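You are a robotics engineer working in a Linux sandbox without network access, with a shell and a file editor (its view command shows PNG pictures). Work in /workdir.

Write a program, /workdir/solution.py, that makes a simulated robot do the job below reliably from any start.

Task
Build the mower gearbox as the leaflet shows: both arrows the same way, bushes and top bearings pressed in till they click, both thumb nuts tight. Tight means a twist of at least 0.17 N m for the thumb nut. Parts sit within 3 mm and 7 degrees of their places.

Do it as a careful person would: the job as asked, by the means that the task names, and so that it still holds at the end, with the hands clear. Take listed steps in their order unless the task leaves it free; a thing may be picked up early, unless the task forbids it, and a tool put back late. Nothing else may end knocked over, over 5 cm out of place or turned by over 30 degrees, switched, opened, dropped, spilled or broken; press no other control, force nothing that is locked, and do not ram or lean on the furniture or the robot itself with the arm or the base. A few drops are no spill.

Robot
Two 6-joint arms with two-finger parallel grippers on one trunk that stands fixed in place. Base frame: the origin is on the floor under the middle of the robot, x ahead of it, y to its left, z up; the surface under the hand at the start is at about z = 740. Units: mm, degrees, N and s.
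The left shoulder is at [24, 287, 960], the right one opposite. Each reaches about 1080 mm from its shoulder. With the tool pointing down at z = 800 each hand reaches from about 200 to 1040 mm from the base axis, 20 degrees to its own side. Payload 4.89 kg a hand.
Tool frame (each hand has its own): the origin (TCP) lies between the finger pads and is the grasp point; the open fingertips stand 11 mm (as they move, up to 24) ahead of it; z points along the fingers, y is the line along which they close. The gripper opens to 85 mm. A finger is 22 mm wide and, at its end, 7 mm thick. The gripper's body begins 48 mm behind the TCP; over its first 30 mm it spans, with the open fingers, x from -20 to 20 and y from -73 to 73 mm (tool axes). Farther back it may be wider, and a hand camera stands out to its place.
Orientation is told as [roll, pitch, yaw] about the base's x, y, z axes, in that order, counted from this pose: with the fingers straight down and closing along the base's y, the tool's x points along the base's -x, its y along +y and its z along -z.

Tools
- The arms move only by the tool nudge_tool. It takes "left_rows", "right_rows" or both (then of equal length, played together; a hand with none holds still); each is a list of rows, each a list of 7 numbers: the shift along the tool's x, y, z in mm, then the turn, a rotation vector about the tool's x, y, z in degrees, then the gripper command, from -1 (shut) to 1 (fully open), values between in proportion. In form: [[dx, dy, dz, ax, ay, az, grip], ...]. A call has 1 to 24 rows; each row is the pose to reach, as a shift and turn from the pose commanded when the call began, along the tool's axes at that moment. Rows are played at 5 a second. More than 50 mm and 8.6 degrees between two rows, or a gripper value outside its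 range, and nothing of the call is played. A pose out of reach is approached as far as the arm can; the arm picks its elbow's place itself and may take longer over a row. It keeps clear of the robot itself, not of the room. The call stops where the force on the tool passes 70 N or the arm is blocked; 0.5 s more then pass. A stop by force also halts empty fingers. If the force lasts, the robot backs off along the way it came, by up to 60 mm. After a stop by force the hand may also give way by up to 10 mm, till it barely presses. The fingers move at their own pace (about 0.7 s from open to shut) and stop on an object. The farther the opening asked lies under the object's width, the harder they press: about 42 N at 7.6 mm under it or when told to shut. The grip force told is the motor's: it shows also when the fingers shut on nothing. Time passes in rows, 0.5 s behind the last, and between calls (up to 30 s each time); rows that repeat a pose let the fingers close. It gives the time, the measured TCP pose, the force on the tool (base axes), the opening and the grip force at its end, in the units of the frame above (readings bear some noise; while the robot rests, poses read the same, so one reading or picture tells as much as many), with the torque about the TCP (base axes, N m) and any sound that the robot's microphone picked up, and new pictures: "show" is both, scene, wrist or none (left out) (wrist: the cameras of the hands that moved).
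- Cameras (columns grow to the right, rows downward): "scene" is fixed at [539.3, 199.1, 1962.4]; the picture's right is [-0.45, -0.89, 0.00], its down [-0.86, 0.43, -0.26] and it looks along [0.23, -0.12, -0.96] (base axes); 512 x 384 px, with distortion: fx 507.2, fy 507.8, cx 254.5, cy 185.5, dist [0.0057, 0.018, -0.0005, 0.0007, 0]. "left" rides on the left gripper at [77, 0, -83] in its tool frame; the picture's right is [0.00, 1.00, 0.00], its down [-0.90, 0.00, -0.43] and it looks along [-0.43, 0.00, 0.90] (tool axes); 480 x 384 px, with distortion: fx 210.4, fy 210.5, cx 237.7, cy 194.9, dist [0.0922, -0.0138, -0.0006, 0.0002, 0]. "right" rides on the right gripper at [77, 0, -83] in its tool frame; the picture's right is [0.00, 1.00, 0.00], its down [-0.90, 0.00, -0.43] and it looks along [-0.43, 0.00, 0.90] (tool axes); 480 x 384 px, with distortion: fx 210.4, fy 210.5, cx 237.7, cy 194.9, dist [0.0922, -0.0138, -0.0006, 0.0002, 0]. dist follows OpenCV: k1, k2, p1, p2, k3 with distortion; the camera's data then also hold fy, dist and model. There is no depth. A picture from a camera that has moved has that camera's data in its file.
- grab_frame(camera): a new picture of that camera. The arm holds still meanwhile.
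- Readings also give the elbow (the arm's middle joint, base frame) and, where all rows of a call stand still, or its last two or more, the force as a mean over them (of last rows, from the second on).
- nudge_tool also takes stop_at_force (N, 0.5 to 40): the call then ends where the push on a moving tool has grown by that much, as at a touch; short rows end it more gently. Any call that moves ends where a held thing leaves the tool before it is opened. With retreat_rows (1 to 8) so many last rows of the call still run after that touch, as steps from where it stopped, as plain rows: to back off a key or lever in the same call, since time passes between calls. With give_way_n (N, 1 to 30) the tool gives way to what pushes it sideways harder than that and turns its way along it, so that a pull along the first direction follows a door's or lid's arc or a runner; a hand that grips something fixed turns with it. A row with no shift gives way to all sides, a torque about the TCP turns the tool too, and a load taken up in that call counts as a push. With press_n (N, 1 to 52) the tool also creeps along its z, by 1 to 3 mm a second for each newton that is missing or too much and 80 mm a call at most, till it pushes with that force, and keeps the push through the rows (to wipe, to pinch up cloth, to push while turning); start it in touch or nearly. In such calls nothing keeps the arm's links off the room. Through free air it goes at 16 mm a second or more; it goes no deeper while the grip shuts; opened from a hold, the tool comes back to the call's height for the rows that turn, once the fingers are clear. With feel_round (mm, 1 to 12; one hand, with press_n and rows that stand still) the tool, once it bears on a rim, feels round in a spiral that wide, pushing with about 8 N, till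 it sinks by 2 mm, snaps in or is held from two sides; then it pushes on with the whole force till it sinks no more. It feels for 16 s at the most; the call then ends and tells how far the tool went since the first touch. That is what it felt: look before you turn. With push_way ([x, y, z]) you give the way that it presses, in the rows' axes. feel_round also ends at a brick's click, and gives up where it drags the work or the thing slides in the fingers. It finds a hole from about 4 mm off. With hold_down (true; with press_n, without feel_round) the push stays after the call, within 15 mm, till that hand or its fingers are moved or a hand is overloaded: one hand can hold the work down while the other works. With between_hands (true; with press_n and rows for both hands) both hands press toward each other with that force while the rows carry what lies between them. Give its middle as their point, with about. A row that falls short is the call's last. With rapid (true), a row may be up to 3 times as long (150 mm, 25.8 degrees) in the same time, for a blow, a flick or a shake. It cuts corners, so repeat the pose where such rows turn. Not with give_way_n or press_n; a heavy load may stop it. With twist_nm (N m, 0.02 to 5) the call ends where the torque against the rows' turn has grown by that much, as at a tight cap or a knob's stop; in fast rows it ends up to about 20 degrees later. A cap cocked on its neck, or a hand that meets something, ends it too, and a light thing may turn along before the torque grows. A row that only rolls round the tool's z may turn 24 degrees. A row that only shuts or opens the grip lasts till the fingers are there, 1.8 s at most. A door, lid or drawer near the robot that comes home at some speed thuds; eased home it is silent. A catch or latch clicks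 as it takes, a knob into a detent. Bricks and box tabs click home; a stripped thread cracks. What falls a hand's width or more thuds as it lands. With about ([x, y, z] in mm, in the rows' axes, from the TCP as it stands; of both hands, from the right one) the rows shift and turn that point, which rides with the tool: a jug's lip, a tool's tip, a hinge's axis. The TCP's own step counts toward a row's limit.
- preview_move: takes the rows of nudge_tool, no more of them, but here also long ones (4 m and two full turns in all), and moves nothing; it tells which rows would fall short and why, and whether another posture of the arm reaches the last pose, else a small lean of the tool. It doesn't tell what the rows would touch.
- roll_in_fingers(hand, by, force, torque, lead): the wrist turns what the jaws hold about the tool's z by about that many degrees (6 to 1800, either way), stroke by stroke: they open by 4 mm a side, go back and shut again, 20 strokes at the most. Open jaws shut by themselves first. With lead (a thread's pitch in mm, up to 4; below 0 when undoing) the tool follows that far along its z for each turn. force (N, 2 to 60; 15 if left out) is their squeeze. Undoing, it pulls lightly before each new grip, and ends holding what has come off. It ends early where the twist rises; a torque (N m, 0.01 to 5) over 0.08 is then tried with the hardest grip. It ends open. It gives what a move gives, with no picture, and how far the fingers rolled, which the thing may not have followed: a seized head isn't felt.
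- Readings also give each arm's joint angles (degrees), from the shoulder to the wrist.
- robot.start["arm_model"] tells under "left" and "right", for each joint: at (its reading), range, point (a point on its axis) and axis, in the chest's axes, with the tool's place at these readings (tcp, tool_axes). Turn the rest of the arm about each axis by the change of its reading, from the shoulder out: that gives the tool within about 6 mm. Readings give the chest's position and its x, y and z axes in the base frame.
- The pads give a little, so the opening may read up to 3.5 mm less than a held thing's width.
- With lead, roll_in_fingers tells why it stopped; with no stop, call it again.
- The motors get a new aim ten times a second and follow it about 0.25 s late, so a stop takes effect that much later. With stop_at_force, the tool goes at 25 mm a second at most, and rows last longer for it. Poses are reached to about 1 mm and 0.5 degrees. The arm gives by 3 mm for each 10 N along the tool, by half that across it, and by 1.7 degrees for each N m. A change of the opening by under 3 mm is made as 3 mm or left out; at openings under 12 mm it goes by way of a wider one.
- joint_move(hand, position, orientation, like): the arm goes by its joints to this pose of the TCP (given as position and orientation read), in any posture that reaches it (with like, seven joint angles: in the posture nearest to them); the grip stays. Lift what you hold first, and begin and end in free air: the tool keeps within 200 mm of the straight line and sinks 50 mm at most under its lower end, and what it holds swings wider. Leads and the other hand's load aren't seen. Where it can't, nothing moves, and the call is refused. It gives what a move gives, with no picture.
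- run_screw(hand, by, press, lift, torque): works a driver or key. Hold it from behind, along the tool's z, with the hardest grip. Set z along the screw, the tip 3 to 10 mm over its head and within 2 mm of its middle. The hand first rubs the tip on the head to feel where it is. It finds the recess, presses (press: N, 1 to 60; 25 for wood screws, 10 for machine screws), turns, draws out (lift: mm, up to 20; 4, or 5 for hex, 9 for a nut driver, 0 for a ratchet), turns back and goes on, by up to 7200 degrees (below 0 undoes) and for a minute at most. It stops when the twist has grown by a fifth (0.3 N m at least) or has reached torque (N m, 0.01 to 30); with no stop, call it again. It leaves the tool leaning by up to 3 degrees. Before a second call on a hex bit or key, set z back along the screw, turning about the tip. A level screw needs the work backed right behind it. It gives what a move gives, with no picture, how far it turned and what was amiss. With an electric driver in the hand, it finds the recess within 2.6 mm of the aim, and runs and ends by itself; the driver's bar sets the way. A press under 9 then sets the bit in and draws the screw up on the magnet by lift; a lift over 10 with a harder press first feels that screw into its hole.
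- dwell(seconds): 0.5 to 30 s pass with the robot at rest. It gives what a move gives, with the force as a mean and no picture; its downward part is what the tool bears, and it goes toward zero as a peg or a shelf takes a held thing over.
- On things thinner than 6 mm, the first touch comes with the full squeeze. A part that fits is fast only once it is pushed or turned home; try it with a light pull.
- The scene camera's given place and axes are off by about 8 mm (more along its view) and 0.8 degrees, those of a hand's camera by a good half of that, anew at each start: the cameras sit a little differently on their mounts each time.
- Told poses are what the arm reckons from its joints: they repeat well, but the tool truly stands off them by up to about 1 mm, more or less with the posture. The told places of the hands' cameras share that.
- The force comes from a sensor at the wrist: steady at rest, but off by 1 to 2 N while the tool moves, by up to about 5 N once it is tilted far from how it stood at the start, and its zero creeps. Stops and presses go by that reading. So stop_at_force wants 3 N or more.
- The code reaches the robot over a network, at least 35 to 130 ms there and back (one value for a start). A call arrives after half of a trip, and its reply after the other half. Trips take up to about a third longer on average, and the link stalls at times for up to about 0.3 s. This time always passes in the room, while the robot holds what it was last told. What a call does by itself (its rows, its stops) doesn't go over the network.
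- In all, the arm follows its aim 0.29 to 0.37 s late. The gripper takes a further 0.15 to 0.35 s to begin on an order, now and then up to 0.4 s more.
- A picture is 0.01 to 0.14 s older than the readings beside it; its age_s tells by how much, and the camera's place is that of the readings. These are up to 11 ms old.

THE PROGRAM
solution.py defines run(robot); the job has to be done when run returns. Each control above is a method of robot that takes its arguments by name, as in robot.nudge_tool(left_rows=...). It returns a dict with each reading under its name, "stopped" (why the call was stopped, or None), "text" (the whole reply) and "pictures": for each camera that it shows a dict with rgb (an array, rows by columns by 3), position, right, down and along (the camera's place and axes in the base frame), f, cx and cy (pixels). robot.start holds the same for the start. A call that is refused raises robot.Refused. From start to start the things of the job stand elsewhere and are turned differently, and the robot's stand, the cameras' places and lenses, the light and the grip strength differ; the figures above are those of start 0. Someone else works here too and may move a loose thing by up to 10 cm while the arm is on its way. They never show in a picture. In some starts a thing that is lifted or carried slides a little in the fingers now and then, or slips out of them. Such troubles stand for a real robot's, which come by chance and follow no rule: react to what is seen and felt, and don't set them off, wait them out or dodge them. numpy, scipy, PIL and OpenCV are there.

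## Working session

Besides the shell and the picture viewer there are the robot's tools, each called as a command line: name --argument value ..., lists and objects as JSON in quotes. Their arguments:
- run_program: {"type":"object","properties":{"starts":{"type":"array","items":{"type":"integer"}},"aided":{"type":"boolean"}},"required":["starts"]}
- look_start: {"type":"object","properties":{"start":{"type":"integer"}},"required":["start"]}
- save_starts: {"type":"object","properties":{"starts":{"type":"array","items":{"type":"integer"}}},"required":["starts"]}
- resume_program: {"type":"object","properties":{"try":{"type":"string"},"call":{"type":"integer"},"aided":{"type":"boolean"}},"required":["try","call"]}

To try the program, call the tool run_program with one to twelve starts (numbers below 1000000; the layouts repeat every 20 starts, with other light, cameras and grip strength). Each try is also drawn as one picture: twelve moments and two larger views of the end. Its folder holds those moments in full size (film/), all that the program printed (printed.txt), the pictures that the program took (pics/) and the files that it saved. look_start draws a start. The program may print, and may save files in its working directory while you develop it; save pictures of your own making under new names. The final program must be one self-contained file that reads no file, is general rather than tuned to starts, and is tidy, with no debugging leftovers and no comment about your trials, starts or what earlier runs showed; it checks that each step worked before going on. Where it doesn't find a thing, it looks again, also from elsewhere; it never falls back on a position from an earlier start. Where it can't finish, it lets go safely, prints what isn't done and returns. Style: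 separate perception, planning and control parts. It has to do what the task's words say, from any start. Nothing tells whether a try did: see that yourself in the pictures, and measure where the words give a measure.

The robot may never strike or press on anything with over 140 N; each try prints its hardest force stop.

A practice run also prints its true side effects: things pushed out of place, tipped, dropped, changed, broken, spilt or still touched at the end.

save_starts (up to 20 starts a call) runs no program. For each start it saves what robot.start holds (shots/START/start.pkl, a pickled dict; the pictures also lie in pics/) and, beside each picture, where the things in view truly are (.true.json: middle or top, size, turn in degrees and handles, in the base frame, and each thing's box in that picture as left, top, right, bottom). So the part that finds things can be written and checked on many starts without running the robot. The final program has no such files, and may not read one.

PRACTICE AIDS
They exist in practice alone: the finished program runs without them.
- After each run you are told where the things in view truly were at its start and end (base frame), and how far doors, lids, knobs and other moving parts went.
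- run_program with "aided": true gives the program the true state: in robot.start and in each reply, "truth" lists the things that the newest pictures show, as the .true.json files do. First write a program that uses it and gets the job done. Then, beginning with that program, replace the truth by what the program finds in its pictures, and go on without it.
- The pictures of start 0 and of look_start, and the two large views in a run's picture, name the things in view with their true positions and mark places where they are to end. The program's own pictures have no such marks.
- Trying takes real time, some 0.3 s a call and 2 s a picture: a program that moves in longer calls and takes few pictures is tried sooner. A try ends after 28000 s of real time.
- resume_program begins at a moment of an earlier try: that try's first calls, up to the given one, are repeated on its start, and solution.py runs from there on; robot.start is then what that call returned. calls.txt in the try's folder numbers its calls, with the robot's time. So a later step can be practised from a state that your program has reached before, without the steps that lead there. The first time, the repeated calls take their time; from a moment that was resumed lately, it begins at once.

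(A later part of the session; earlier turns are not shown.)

```bash
cd /workdir && cat src/40_job.py; cat dev/log.py dev/b.sh
```

```text
# ----------------------------------------------------------------------------------------------
# The job
# ----------------------------------------------------------------------------------------------

SURVEY_SHIFTS = ((0, 0), (40, -80), (-35, 60))


class Unfinished(Exception):
    """The job cannot go on."""


class Scout:
    """Looks for things with the hands' cameras and keeps the scene up to date."""

    def __init__(self, crew):
        self.crew, self.scene, self.arms = crew, crew.scene, crew.arms
        self.surveys, self.measured_by = 0, None
        self.base_in_doubt = self.cover_in_doubt = False

    def survey(self):
        """Pictures of the whole bench, from other places each time."""
        shift, views = SURVEY_SHIFTS[self.surveys % len(SURVEY_SHIFTS)], []
        self.surveys += 1
        for arm in self.arms[::-1]:
            own = [self.crew.look_from(arm, pose, FULL_OPENING) for pose in survey_poses(arm, shift)]
            if not arm.camera.wood.any():
                learn_wood(own)
            views += own
        return views

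    def take_stock(self):
        """Finds the base, learns the cameras' mounts on it, and then finds everything else."""
        views = self.survey()
        base = find_body(views, base_outline, greyness, 12, BASE_HALF, (-12.0, -6.0, 0.0, 6.0, 12.0))
        if base is None:
            raise Setback('the base is not in sight')
        for arm in self.arms:
            poses = calibration_poses(arm, np.r_[base.point(BODY_MIDDLE)[:2], BENCH_Z + DECK_TOP])
            own = [self.crew.look_from(arm, pose) for pose in poses]
            base = calibrate(own, base)
            if base is None:
                raise Setback(f'the {arm.side} camera gives no steady place for the base')
            arm.bench_z = base.place[2]
            views += own
        for view in views:
            view.mount(view.camera.error)
        self.scene.base = base
        self.scene.leaflet = find_leaflet(views, base)
        self.note_all(views)
        for _ in range(2):
            if self.scene.missing() or not self.scene.cover or not self.scene.rack:
                self.note_all(self.survey())

    def note_all(self, views):
        scene = self.scene
        if not scene.cover and not scene.covered:
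            scene.cover = find_body(views, cover_outline, redness, COVER_SHOULDER, COVER_HALF)
        if not scene.rack:
            scene.rack = find_rack(views)
            if scene.rack:
                scene.loose += [Part(seat.kind, scene.rack.point(RACK_PITCH * (1 - k), 0, RACK_FLOOR)) for k, seat in enumerate(SHAFT_SEATS)]
        scene.note(find_rings(views))

    def views_round(self, point):
        """Wide pictures of a place from several sides, one at a time."""
        for arm, pose in plan_overviews(self.arms, np.r_[point[:2], BENCH_Z + 20], self.scene.obstacles())[:3]:
            yield self.crew.look_from(arm, pose, FULL_OPENING)

    def search(self, kind, near):
        """Looks for a missing part: first round the place where it was last known to be, then all over the bench."""
        wanted = len(self.scene.missing([kind]))
        for views in itertools.chain(([view] for view in self.views_round(near)), (self.survey() for _ in range(2))):
            self.note_all(views)
            if len(self.scene.missing([kind])) < wanted:
                return
        raise Unfinished(f'the {kind.name} cannot be found')

    def confirm_part(self, part, grasp):
        """Measures a part from close by, and takes in what has changed round it."""
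        view = self.crew.look_from(grasp.arm, grasp.look, grasp.grip.opening)
        level = grasp.arm.bench_z + RACK_FLOOR * (part.kind not in RINGS)
        foot, fit = locate_part([view], part.kind, np.r_[part.foot[:2], level], 8)
        there = fit.share > 0.4 and fit.count >= 20
        if there:
            part.foot = foot
        else:
            self.scene.loose.remove(part)
        self.scene.note(find_rings([view]))
        if not there:
            raise Setback(f'the {part.kind.name} is not where it was')

    def measure(self, arm, pose, outline_from, guess, opening=None):
        """Measures the base or the cover with this arm's camera. Gives None if it is not near the guess."""
        view = self.crew.look_from(arm, pose, opening)
        for spread, swing in ((4.0, 1.5), (25.0, 12.0)):
            frame, fit = locate_body([view], outline_from, Frame(np.r_[guess.place[:2], arm.bench_z], guess.yaw), spread, swing)
            if fit.share > 0.5 and fit.count > 50:
                return Frame(np.r_[frame.place[:2], arm.bench_z], frame.yaw)
        return None

    def measure_base(self, arm, pose, opening=None):
        base = self.measure(arm, pose, self.scene.gearbox_outline, self.scene.base, opening)
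        if base is None:
            self.base_in_doubt = True
            raise Setback('the base is not where it was')
        self.scene.base, self.measured_by = base, arm
        return base

    def measure_cover(self, grasp):
        cover = self.measure(grasp.arm, grasp.look, cover_outline, self.scene.cover, grasp.grip.opening)
        if cover is None:
            self.cover_in_doubt = True
            raise Setback('the cover is not where it was')
        self.scene.cover = cover
        return cover

    def settle_doubts(self):
        """Finds the base and the cover again where they have been missed."""
        scene = self.scene
        if self.base_in_doubt:
            tint, level, half = (redness, DECK_TOP + COVER_SHOULDER, COVER_HALF) if scene.covered else (greyness, 12, BASE_HALF)
            scene.base, self.base_in_doubt = self.find_again('base', scene.base, scene.gearbox_outline, tint, level, half), False
        if self.cover_in_doubt:
            scene.cover, self.cover_in_doubt = self.find_again('cover', scene.cover, cover_outline, redness, COVER_SHOULDER, COVER_HALF), False

    def find_again(self, name, last, *looks):
        views = []
        for more in itertools.chain(([view] for view in self.views_round(last.place)), (self.survey() for _ in range(2))):
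            views += more
            frame = find_body(views, *looks)
            if frame:
                return frame
        raise Unfinished(f'the {name} cannot be found')


class Job:
    """The leaflet's steps, each tried again where it goes wrong."""

    def __init__(self, robot):
        self.scene = Scene()
        self.crew = Crew(robot, self.scene)
        self.arms = self.crew.arms
        self.scout = Scout(self.crew)
        self.last_seen = {}

    def steps(self):
        def mounting(seats):
            for seat in seats:
                yield f'putting in a {seat.kind.name}', lambda seat=seat: self.mount(seat)
                if seat.snaps:
                    yield f'pressing in a {seat.kind.name}', lambda seat=seat: self.press_home(seat)

        yield 'finding the parts', self.scout.take_stock
        yield 'bringing the base within reach', self.place_base
        yield from mounting(BUSH_SEATS + DOWEL_SEATS + SHAFT_SEATS + GEAR_SEATS)
        for seat in GEAR_SEATS[1:]:
            yield f'checking the {seat.kind.name}', lambda seat=seat: self.check_gear(seat)
        yield 'putting on the cover', self.mount_cover
        yield from mounting(NUT_SEATS + BEARING_SEATS + [PULLEY_SEAT])

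    def attempt(self, name, step):
        for _ in range(8):
            try:
                self.free_hands()
                self.scout.settle_doubts()
                return step()
            except Setback as setback:
                print(f'{name}: {setback}')
        raise Unfinished('it went wrong too often')

    def free_hands(self):
        for arm in self.arms:
            if arm.hold and arm.hold.kind in RINGS:
                self.set_aside(arm)

    def set_aside(self, arm, banned=None):
        kind = arm.hold.kind
        place = plan_set_down(arm, self.scene, self.arms if banned else builders(self.arms, self.scene.base, 20), banned)
        if place is None:
            raise Unfinished(f'there is no room to set the {kind.name} down')
        self.crew.set_down(arm, *place)
        self.scene.loose.append(Part(kind, place[0]))

    def take(self, part, grasp):
        self.last_seen[part.kind] = part.foot
        self.scout.confirm_part(part, grasp)
        pose = grasp.grip.pose(part.foot, grasp.yaw, grasp.tilt)
        if room_to_descend(pose, grasp.grip, part.foot[2] + grasp.grip.height, self.scene.obstacles(part)) < 2:
            raise Setback(f'something stands in the way of the {part.kind.name}')
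        self.crew.pick(grasp.arm, part.kind, grasp.grip, part.foot, grasp.yaw, grasp.tilt)
        self.scene.loose.remove(part)

    def shift(self, part, banned=None):
        """Moves a part to a free place nearer by."""
        grasp = plan_grasp(self.arms, part, part_grip(part.kind, False), TILTS, self.scene.obstacles(part))
        if grasp is None:
            raise Setback(f'there is no way to take the {part.kind.name}')
        self.take(part, grasp)
        self.set_aside(grasp.arm, banned)

    def fetch(self, seat):
        """Takes a part for this seat in such a way that it can be put in. Gives the arm that holds it."""
        kind, scene, grip = seat.kind, self.scene, part_grip(seat.kind)
        for arm in self.arms:
            if arm.hold:
                return arm
        if not any(part.kind is kind for part in scene.loose):
            self.scout.search(kind, self.last_seen.get(kind, scene.base.place))
        tilts = [tilt for tilt in TILTS if kind not in RINGS or abs(tilt) <= STEEPEST_MOUNT * (kind is not NUT)]
        for _ in range(3):
            parts = [part for part in scene.loose if part.kind is kind]
            grasps = [(plan_grasp(self.arms, part, grip, tilts, scene.obstacles(part),
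                                  lambda arm, tilt: plan_mount(arm.reach, scene, seat, foreseen_hold(kind, grip, tilt))), part) for part in parts]
            if any(grasp for grasp, _ in grasps):
                grasp, part = min((pair for pair in grasps if pair[0]), key=lambda pair: pair[0].cost)
                self.take(part, grasp)
                return grasp.arm
            if kind in RINGS:
                self.shift(parts[0])
        raise Setback(f'there is no way to take the {kind.name}')

    def mount(self, seat):
        arm = self.fetch(seat)
        plan = plan_mount(arm.reach, self.scene, seat, arm.hold)
        if plan is None:
            raise Setback(f'there is no way to put the {seat.kind.name} in')
        yaw, look = plan
        base = self.scout.measure_base(arm, look)
        self.crew.insert(arm, seat, base, yaw)
        self.scene.filled.append(seat)
        if seat.kind is NUT and not self.crew.screw_down(arm):
            raise Unfinished('a thumb nut does not get tight')
        self.crew.let_go(arm, seat.kind.grip_width + 14, seat.kind.height - part_grip(seat.kind).height + 14)

    def bear_on(self, seat):
        """Sets the fingers on a part that is built in. Gives the arm, and how far the part stands over its place."""
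        arm, yaw, look = plan_press(sorted(self.arms, key=lambda arm: arm.parked), self.scene, seat)
        if arm is not self.scout.measured_by:
            self.scout.measure_base(arm, look, 32)
        return arm, self.crew.bear_on(arm, self.scene.base.point(seat.along, 0, seat.height + seat.kind.height), yaw)

    def press_home(self, seat):
        arm, proud = self.bear_on(seat)
        snapped = -2 < proud < 5 and self.crew.press(arm, (22, 32, 42, 52), True)
        proud = arm.tips_z - self.scene.base.point(0, 0, seat.height + seat.kind.height)[2]
        self.crew.withdraw(arm)
        if not snapped:
            raise Setback(f'the {seat.kind.name} did not click')

    def check_gear(self, seat):
        """Presses on a gear's hub, so that the bush under it is sure to be home."""
        arm, proud = self.bear_on(seat)
        if -2 < proud < 3:
            self.crew.press(arm, (45,), False)
        self.crew.withdraw(arm)
        if not -2 < proud < 3:
            raise Setback(f'the {seat.kind.name} is not down in its place')

    def bring_nearer(self, name, half, grip, alongs, suits):
        """Slides the base or the cover to a place that suits, or clears the way for that. Tells whether there is such a place."""
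        scene, own = self.scene, 'gearbox' if name == 'base' else name
        frame = getattr(scene, name)
        rings = [part for part in scene.loose if part.kind in RINGS]
        studs = [column(frame.point(along), 4, STUD_TOP) for along in STUDS] * (name == 'base')
        for shift, blocking in plan_slides(frame, half, suits, scene.obstacles(own, *rings), scene.loose)[:40]:
            others = scene.obstacles(own, *blocking)

            def usable(arm, pose):
                way = line(pose, pose.moved(shift), 15)
                return reaches_down(arm.reach, way[-1], 30) and room(way, [grip.opening], others[others[:, 2] > BENCH_Z + grip.height], least=5) >= 5

            grasp = plan_body_grasp(self.arms, frame, grip, alongs, 40, np.concatenate([others] + studs), usable)
            if grasp:
                break
        else:
            return False
        for part in blocking:
            self.shift(part, lambda spots, radius: swept_gap(spots, frame, half, shift) < radius + 26)
        if not blocking:
            measured = self.scout.measure_base(grasp.arm, grasp.look, grip.opening) if name == 'base' else self.scout.measure_cover(grasp)
            if apart(measured.place, frame.place) < 6:
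                grasp.yaw += measured.yaw - frame.yaw
                setattr(scene, name, self.crew.slide(grasp.arm, measured, grasp, shift))
                self.scout.measure_base(grasp.arm, grasp.look.moved(shift)) if name == 'base' else self.scout.measure_cover(replace(grasp, look=grasp.look.moved(shift)))
        return True

    def place_base(self):
        """Brings the base where both arms can work on it upright, or else one of them."""
        for wanted, _ in itertools.product((2, 1), range(6)):
            if len(builders(self.arms, self.scene.base, 22)) >= wanted:
                return
            self.bring_nearer('base', BASE_HALF, BASE_GRIP, BODY_MIDDLE + np.arange(-54, 55, 18), lambda base: len(builders(self.arms, base, 30)) >= wanted)
        raise Unfinished('the base cannot be brought within reach')

    def mount_cover(self):
        scene, crew = self.scene, self.crew

        def placing(arm, cover, pose):
            """The tool's pose with the cover in its place."""
            return COVER_GRIP.pose(scene.base.point(BODY_MIDDLE, 0, DECK_TOP), pose.yaw + scene.base.yaw - cover.yaw, pose.tilt)

        def plan(cover):
            return plan_body_grasp(self.arms, cover, COVER_GRIP, [BODY_MIDDLE], 16, scene.obstacles('cover'),
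                                   lambda arm, pose: reaches_down(arm.reach, placing(arm, cover, pose), 96))

        def suits(cover):
            poses = [COVER_GRIP.pose(cover.point(BODY_MIDDLE), cover.yaw + turn, 0) for turn in (0, 180)]
            return any(arm.reach.holds(pose.raised(30), 30) and arm.reach.holds(placing(arm, cover, pose).raised(96)) for arm in self.arms for pose in poses)

        if not scene.cover:
            raise Unfinished('the cover cannot be found')
        for _ in range(5):
            grasp = plan(scene.cover)
            if grasp:
                break
            self.bring_nearer('cover', COVER_HALF, COVER_GRIP, BODY_MIDDLE + np.arange(-72, 73, 18), suits)
        else:
            raise Unfinished('the cover cannot be brought within reach')
        arm, turn = grasp.arm, grasp.yaw - scene.cover.yaw
        look = plan_look(arm.reach, scene.base.point(BODY_MIDDLE, 0, DECK_TOP), scene.base.yaw + turn, grasp.tilt,
                         (215, 240, 270), COVER_GRIP.opening, scene.obstacles(), slants=(0, 8, 16, 24))
        base = self.scout.measure_base(arm, look[1], COVER_GRIP.opening)
        cover = self.scout.measure_cover(grasp)
        crew.pick(arm, None, COVER_GRIP, cover.point(BODY_MIDDLE), cover.yaw + turn, grasp.tilt)
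        scene.cover = None
        place = base.point(BODY_MIDDLE)
        crew.go(arm, arm.hold.pose(place + 112 * UP, base.yaw + turn))
        height = crew.lower(arm, place, base.yaw + turn, DECK_TOP - 2, (STUD_TOP, 29, DECK_TOP), 5.0)
        if height > DECK_TOP + 2:
            raise Unfinished('the cover does not go on')
        scene.covered = True
        crew.let_go(arm, COVER_GRIP.opening, 30)

    def finish(self):
        for arm in self.arms:
            self.crew.park(arm)


def run(robot):
    job = Job(robot)
    steps = list(job.steps())
    for done, (name, step) in enumerate(steps):
        try:
            job.attempt(name, step)
        except Unfinished as reason:
            print(f'Stopped at {name}, because {reason}. Not done: ' + '; '.join(name for name, _ in steps[done:]) + '.')
            break
    else:
        print('The gearbox is built.')
    job.finish()


import pickle, time, traceback
np.set_printoptions(suppress=True, precision=2, linewidth=200, legacy='1.25')
LOG, NOTES, CLOCK, CALLS = [], open('notes.txt', 'w'), [0.0], [0]
def note(*a): print(f'[{CALLS[0]} {CLOCK[0]:.0f}]', *a, file=NOTES, flush=True)
_print = print
def print(*a, **k):
    _print(*a, **k)
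    if 'file' not in k: note('PRINT', *a)
def _logged(self):
    r = self.robot.grab_frame(camera=self.side); CALLS[0] += 1
    v = View(r['pictures'][self.side], self.camera, self.position, self.axes, self.width)
    LOG.append(dict(call=CALLS[0], side=self.side, pic={**r['pictures'][self.side], 'rgb': cv2.imencode('.png', np.asarray(r['pictures'][self.side]['rgb']))[1]}, truth=r.get('truth'), position=self.position, axes=self.axes, width=self.width, error=self.camera.error, wood=self.camera.wood,
                    hold=self.hold and (self.hold.kind and self.hold.kind.name, self.hold.foot, self.hold.tilt), step=STEP[0]))
    if self.hold and r.get('truth'):
        t = min(r['truth'], key=lambda t: np.linalg.norm(np.array(t['centre']) - self.held_foot))
        h = self.hold.kind.height if self.hold.kind else COVER_TOP
        note('   truth in hand', t['name'], (np.array(t['centre']) - self.held_foot - h / 2 * UP) @ turn_about(UP, self.pose.yaw), 'tilt', t['tilt'])
    return v
Arm.look = _logged
STEP = ['']
_call = Arm.call
def _called(self, control, **kw):
    f = getattr(self.robot, control)
    class R:
        Refused = self.robot.Refused
    def g(**kw):
        r = f(**kw); CALLS[0] += 1; CLOCK[0] = r['clock']; self.reply = r
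        heard = re.findall(r'heard: (.*)', r['text'])
        if heard or (r['stopped'] and 'as was asked' not in r['stopped']) or 'feel_round' in kw or control != 'nudge_tool':
            note('   !!', self.side, control, r[self.side + '_position'], r[self.side + '_wrist_force'], r[self.side + '_grip_width'], heard, (r['stopped'] or '')[:150], r['text'].split('chest axes')[1].split('\n', 1)[1][:300].replace('\n', ' | ') if '\n' in r['text'].split('chest axes')[1] else '')
        return r
    real, self.robot = self.robot, R
    setattr(R, control, g)
    try: _call(self, control, **kw)
    finally: self.robot = real
Arm.call = _called
def traced(owner, name, tell):
    f = owner[name] if isinstance(owner, dict) else getattr(owner, name)
    def g(*a, **k):
        r = f(*a, **k)
        try: note(*tell(r, *a, **k))
        except Exception as e: note('trace fail', name, e)
        return r
    if isinstance(owner, dict): owner[name] = g
    else: setattr(owner, name, g)
traced(globals(), 'locate_part', lambda r, v, kind, guess, *a: ('  locate', kind.name, r[0], 'moved', r[0] - guess, round(r[1].share, 2), r[1].count))
_lb = locate_body
def locate_body(views, o, guess, spread=4.0, swing=2.0, heights=(0.0,)):
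    r = _lb(views, o, guess, spread, swing, heights)
    if len(heights) == 1: note('  body', r[0].place, round(r[0].yaw, 2), 'moved', r[0].place - guess.place, round(r[0].yaw - guess.yaw, 2), round(r[1].share, 2), r[1].count)
    return r
traced(globals(), 'calibrate', lambda r, views, g: ('calibrated', r, views[0].camera.error))
traced(Crew, 'pick', lambda r, c, arm, kind, grip, foot, yaw, tilt: ('  picked', arm.side, kind and kind.name, 'yaw', round(yaw), 'tilt', tilt, 'w', arm.width, arm.force))
traced(Crew, 'lower', lambda r, c, arm, place, yaw, end, *a: ('  lowered', round(r, 1), 'end', end, 'yaw', round(yaw), 'F', arm.force, 'w', arm.width))
traced(Crew, 'bear_on', lambda r, c, arm, *a: ('  bears', round(r, 2), 'F', arm.force, 'w', arm.width))
traced(Crew, 'press', lambda r, c, arm, *a: ('  pressed', r, round(arm.tips_z - arm.bench_z, 2), 'F', arm.force, 'w', arm.width))
traced(Crew, 'slide', lambda r, c, arm, frame, grasp, shift: ('  slid', arm.side, shift, 'along', grasp.along, 'tilt', grasp.tilt, r))
traced(Crew, 'set_down', lambda r, c, arm, spot, yaw: ('  set down', spot))
traced(Scout, 'note_all', lambda r, s, views: ('  noted', len(views), 'missing', [k.name for k in s.scene.missing()], 'cover', s.scene.cover, 'rack', s.scene.rack, 'leaflet', s.scene.leaflet, [(p.kind.name, p.foot[:2].round().tolist()) for p in s.scene.loose]))
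_attempt = Job.attempt
def _attempted(self, name, step):
    STEP[0] = name; note('STEP', name, 'cpu', round(time.process_time())); JOB[0] = self
    pickle.dump(dict(scene={k: v for k, v in vars(self.scene).items() if k not in ('loose', 'filled')} | dict(base=self.scene.base and (self.scene.base.place, self.scene.base.yaw), cover=self.scene.cover and (self.scene.cover.place, self.scene.cover.yaw), rack=self.scene.rack and (self.scene.rack.place, self.scene.rack.yaw)),
                     loose=[(p.kind.name, p.foot) for p in self.scene.loose], filled=len(self.scene.filled),
                     arms=[(a.camera.error, a.camera.wood, a.bench_z, a.opening, a.parked) for a in self.arms]), open(f'state_{CALLS[0]}.pkl', 'wb'))
    if STOP_AT and name == STOP_AT: raise Unfinished('dev stop')
    return _attempt(self, name, step)
Job.attempt = _attempted
JOB = [None]
STOP_AT = None
_run = run
def run(robot):
    try: _run(robot)
    except Exception: print(traceback.format_exc()[-900:])
    finally:
        print('clock', CLOCK[0], 'cpu', round(time.process_time()))
        pickle.dump(LOG, open('log.pkl', 'wb'))
#!/bin/bash
# b.sh [python line] : solution = src + dev/log.py + line
cd /workdir; cat src/*.py dev/log.py > solution.py; echo "$1" >> solution.py; python3 -m py_compile solution.py
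```

```bash
cd /workdir && ls -la runs/021_start4 runs/021_start0 && cut -c1-330 runs/021_start4/notes.txt | head -90
```

```text
runs/021_start0:
total 112
drwxr-xr-x  2 agent agent  4096 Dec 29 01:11 .
drwxr-xr-x 43 agent agent  4096 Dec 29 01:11 ..
-rw-r--r--  1 agent agent   643 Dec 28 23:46 notes.txt
-rw-r--r--  1 agent agent     0 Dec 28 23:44 printed.txt
-rw-r--r--  1 agent agent 96870 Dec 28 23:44 solution.py
-rw-r--r--  1 agent agent   505 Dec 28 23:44 state_0.pkl

runs/021_start4:
total 25844
drwxr-xr-x  2 agent agent     4096 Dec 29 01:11 .
drwxr-xr-x 43 agent agent     4096 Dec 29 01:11 ..
-rw-r--r--  1 agent agent     6740 Jan  1  1970 calls.txt
-rw-r--r--  1 agent agent  1428035 Jan  1  1970 film.png
-rw-r--r--  1 agent agent 24871034 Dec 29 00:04 log.pkl
-rw-r--r--  1 agent agent     9553 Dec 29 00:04 notes.txt
-rw-r--r--  1 agent agent     1265 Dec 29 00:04 printed.txt
-rw-r--r--  1 agent agent    96870 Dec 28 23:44 solution.py
-rw-r--r--  1 agent agent      505 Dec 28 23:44 state_0.pkl
-rw-r--r--  1 agent agent     2010 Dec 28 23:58 state_126.pkl
-rw-r--r--  1 agent agent     1894 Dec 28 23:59 state_153.pkl
-rw-r--r--  1 agent agent     1901 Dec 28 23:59 state_163.pkl
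-rw-r--r--  1 agent agent     1831 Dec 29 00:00 state_176.pkl
-rw-r--r--  1 agent agent     1838 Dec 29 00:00 state_185.pkl
-rw-r--r--  1 agent agent     2017 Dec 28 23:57 state_91.pkl
[0 0] STEP finding the parts cpu 0
[70 98] calibrated Frame(place=array([901.28, -22.83, 739.1 ]), yaw=56.56581233628769) [-4.35  2.74  0.48 -0.26  0.19 -0.05]
[91 132] calibrated Frame(place=array([901.32, -23.13, 740.28]), yaw=56.62259243784795) [-2.39  5.67  1.95  0.2  -0.41 -0.3 ]
[91 132]   body [ 860.95 -326.97  741.05] -1.24 moved [-8.05 -1.97  1.05] -1.24 0.78 119
[91 132]   body [ 861.12 -326.73  740.46] 178.82 moved [ 4.12 -1.73  0.46] -1.18 0.86 145
[91 132]   body [ 860.99 -326.6   740.44] -1.16 moved [-8.01 -1.6   0.44] -1.16 0.72 102
[91 132]   body [ 860.98 -326.45  740.11] 178.77 moved [ 3.98 -1.45  0.11] -1.23 0.96 137
[91 132]   noted 44 missing [] cover Frame(place=array([ 861.12, -326.73,  740.46]), yaw=178.81603738471466) rack Frame(place=array([901.87, 189.74, 740.  ]), yaw=100.42739676117523) leaflet (array([1103., -322.,  740.]), array([1088.,   95.,  740.])) [('long shaft', [895.0, 229.0]), ('short shaft', [902.0, 190.0]), ('short shaf
[91 132] STEP bringing the base within reach cpu 105
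[94 136]   locate large gear [717.9   -7.85 740.28] moved [ 0.53 -0.29  0.  ] 0.83 86
[98 146]   picked right large gear yaw 172 tilt 0 w 22.0 [ 0.  -0.3 -2.8]
[101 152]   lowered 0.7 end -1.5 yaw 164 F [ 0.3 -0.1 -1.5] w 22.0
[103 156]   set down [693.     6.   740.28]
[106 159]   locate thumb nut [ 699.42 -152.45  740.28] moved [-1.18 -1.17  0.  ] 0.53 31
[110 169]   picked right thumb nut yaw 162 tilt 0 w 22.8 [-0.1 -0.3 -0.9]
[112 173]   lowered -0.2 end -1.5 yaw 168 F [-0.5 -0.5  2.3] w 22.8
[114 176]   set down [ 681.   -198.    740.28]
[117 184]   body [901.23 -23.09 740.26] 56.57 moved [-0.09  0.04 -0.02] -0.06 0.97 169
[124 202]   slid right [-120.  -40.    0.] along -24.0 tilt 0 Frame(place=array([781.02, -63.17, 740.28]), yaw=56.56570464899724)
[126 205]   body [786.18 -55.44 740.36] 56.35 moved [5.15 7.73 0.08] -0.21 0.98 167
[126 205] STEP putting in a bush cpu 108
[129 210]   locate bush [665.12  74.74 740.28] moved [-0.03 -0.54  0.  ] 0.58 32
[133 219]    !! right nudge_tool [665.0, 74.7, 809.4] [-0.3, 0.0, -0.9] 0.0 [] stopped in row 6 (right hand): the held thing left the tool; the commanded pose is now the measured one stopped in row 6 (right hand): the held thing left the tool; the commanded pose is now the measured one
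[134 220]   picked right bush yaw -121 tilt 0 w 0.0 [-0.2  0.  -0.9]
[135 224] PRINT putting in a bush: a part has slipped out of the fingers
[139 233]   locate bush [740.82 447.12 739.1 ] moved [0.6  0.81 0.  ] 0.56 31
[143 242]   picked left bush yaw -1 tilt 0 w 22.0 [-0.2  0.3 -0.4]
[145 246]    truth in hand bronze bush [-0.62  0.28  0.9 ] tilt 1
[145 246]   body [786.61 -54.94 738.63] 56.28 moved [ 0.43  0.5  -0.47] -0.08 0.82 170
[148 253]   lowered 13.2 end 7.999999999999999 yaw 236 F [ 0.5 -2.7 -1.2] w 22.0
[149 259]    !! left nudge_tool [807.9, -19.8, 782.4] [0.1, 0.3, 0.7] 22.0 [] stopped in row 2 (left hand): it sank and bears again, or is held from two sides; the commanded pose is now the measured one stopped in row 2 (left hand): it sank and bears again, or is held from two sides; the commanded pose is now the measured one
[151 262]   lowered 9.0 end 7.999999999999999 yaw 236 F [0.  0.1 0.1] w 22.0
[153 265] STEP pressing in a bush cpu 110
[158 275]   bears 1.02 F [0.  0.3 1.1] w 13.7
[160 279]    !! left nudge_tool [810.3, -19.7, 789.0] [-6.9, 3.6, 32.0] 11.8 ['snap']  heard: snap
[160 279]   pressed True 25.5 F [-6.9  3.6 32. ] w 11.8
[163 285] STEP putting in a bush cpu 110
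[166 290]   locate bush [991.23 310.21 739.1 ] moved [0.95 0.19 0.  ] 0.73 40
[170 299]   picked left bush yaw -149 tilt -10 w 21.7 [ 0.7  0.1 -0.1]
[172 303]    truth in hand bronze bush [0.8  1.07 0.81] tilt 0
[172 303]   body [785.62 -54.6  739.35] 56.67 moved [-0.99  0.34  0.25] 0.39 0.87 205
[174 309]   lowered 9.4 end 7.999999999999999 yaw 236 F [0.4 0.3 1.9] w 21.7
[176 312] STEP pressing in a bush cpu 110
[181 322]   bears 0.91 F [0.4 0.1 0.3] w 13.3
[182 324]    !! left nudge_tool [785.6, -55.2, 789.2] [-2.6, 0.5, 21.1] 13.7 ['snap']  heard: snap
[182 324]   pressed True 25.72 F [-2.6  0.5 21.1] w 13.7
[185 330] STEP putting in a bush cpu 110
[188 334]   noted 1 missing ['bush'] cover Frame(place=array([ 861.12, -326.73,  740.46]), yaw=178.81603738471466) rack Frame(place=array([901.87, 189.74, 740.  ]), yaw=100.42739676117523) leaflet (array([1103., -322.,  740.]), array([1088.,   95.,  740.])) [('long shaft', [895.0, 229.0]), ('short shaft', [902.0, 190.0]), ('shor
[190 340]   noted 1 missing ['bush'] cover Frame(place=array([ 861.12, -326.73,  740.46]), yaw=178.81603738471466) rack Frame(place=array([901.87, 189.74, 740.  ]), yaw=100.42739676117523) leaflet (array([1103., -322.,  740.]), array([1088.,   95.,  740.])) [('long shaft', [895.0, 229.0]), ('short shaft', [902.0, 190.0]), ('shor
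[192 344]   noted 1 missing ['bush'] cover Frame(place=array([ 861.12, -326.73,  740.46]), yaw=178.81603738471466) rack Frame(place=array([901.87, 189.74, 740.  ]), yaw=100.42739676117523) leaflet (array([1103., -322.,  740.]), array([1088.,   95.,  740.])) [('long shaft', [895.0, 229.0]), ('short shaft', [902.0, 190.0]), ('shor
[243 427]   noted 24 missing [] cover Frame(place=array([ 861.12, -326.73,  740.46]), yaw=178.81603738471466) rack Frame(place=array([901.87, 189.74, 740.  ]), yaw=100.42739676117523) leaflet (array([1103., -322.,  740.]), array([1088.,   95.,  740.])) [('long shaft', [895.0, 229.0]), ('short shaft', [902.0, 190.0]), ('short sha
[246 444]   locate bush [695.8  58.6 739.1] moved [-0.48 -0.5   0.  ] 0.64 35
[251 454] PRINT putting in a bush: the fingers did not find what they were to take
[253 457]   locate bush [695.77  58.55 739.1 ] moved [-0.03 -0.05  0.  ] 0.6 33
[258 467] PRINT putting in a bush: the fingers did not find what they were to take
[260 470]   locate bush [695.74  58.53 739.1 ] moved [-0.04 -0.02  0.  ] 0.6 33
[265 480] PRINT putting in a bush: the fingers did not find what they were to take
[267 483]   locate bush [695.81  58.57 739.1 ] moved [0.08 0.03 0.  ] 0.6 33
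[272 494] PRINT putting in a bush: the fingers did not find what they were to take
[274 496]   locate bush [695.64  58.59 739.1 ] moved [-0.17  0.03  0.  ] 0.49 27
[279 507] PRINT putting in a bush: the fingers did not find what they were to take
[281 510]   locate bush [696.14  58.69 739.1 ] moved [0.5 0.1 0. ] 0.67 37
[286 520] PRINT putting in a bush: the fingers did not find what they were to take
[288 523]   locate bush [695.69  58.52 739.1 ] moved [-0.45 -0.18  0.  ] 0.6 33
[293 533] PRINT putting in a bush: the fingers did not find what they were to take
[295 536]   locate bush [695.89  58.49 739.1 ] moved [ 0.2  -0.03  0.  ] 0.64 35
[300 547] PRINT putting in a bush: the fingers did not find what they were to take
[300 547] PRINT Stopped at putting in a bush, because it went wrong too often. Not done: putting in a bush; pressing in a bush; putting in a dowel; putting in a dowel; putting in a long shaft; putting in a short shaft; putting in a short shaft; putting in a spacer; putting in a large gear; putting in a double gear; putting in a 
[301 552] PRINT clock 551.6 cpu 128
```

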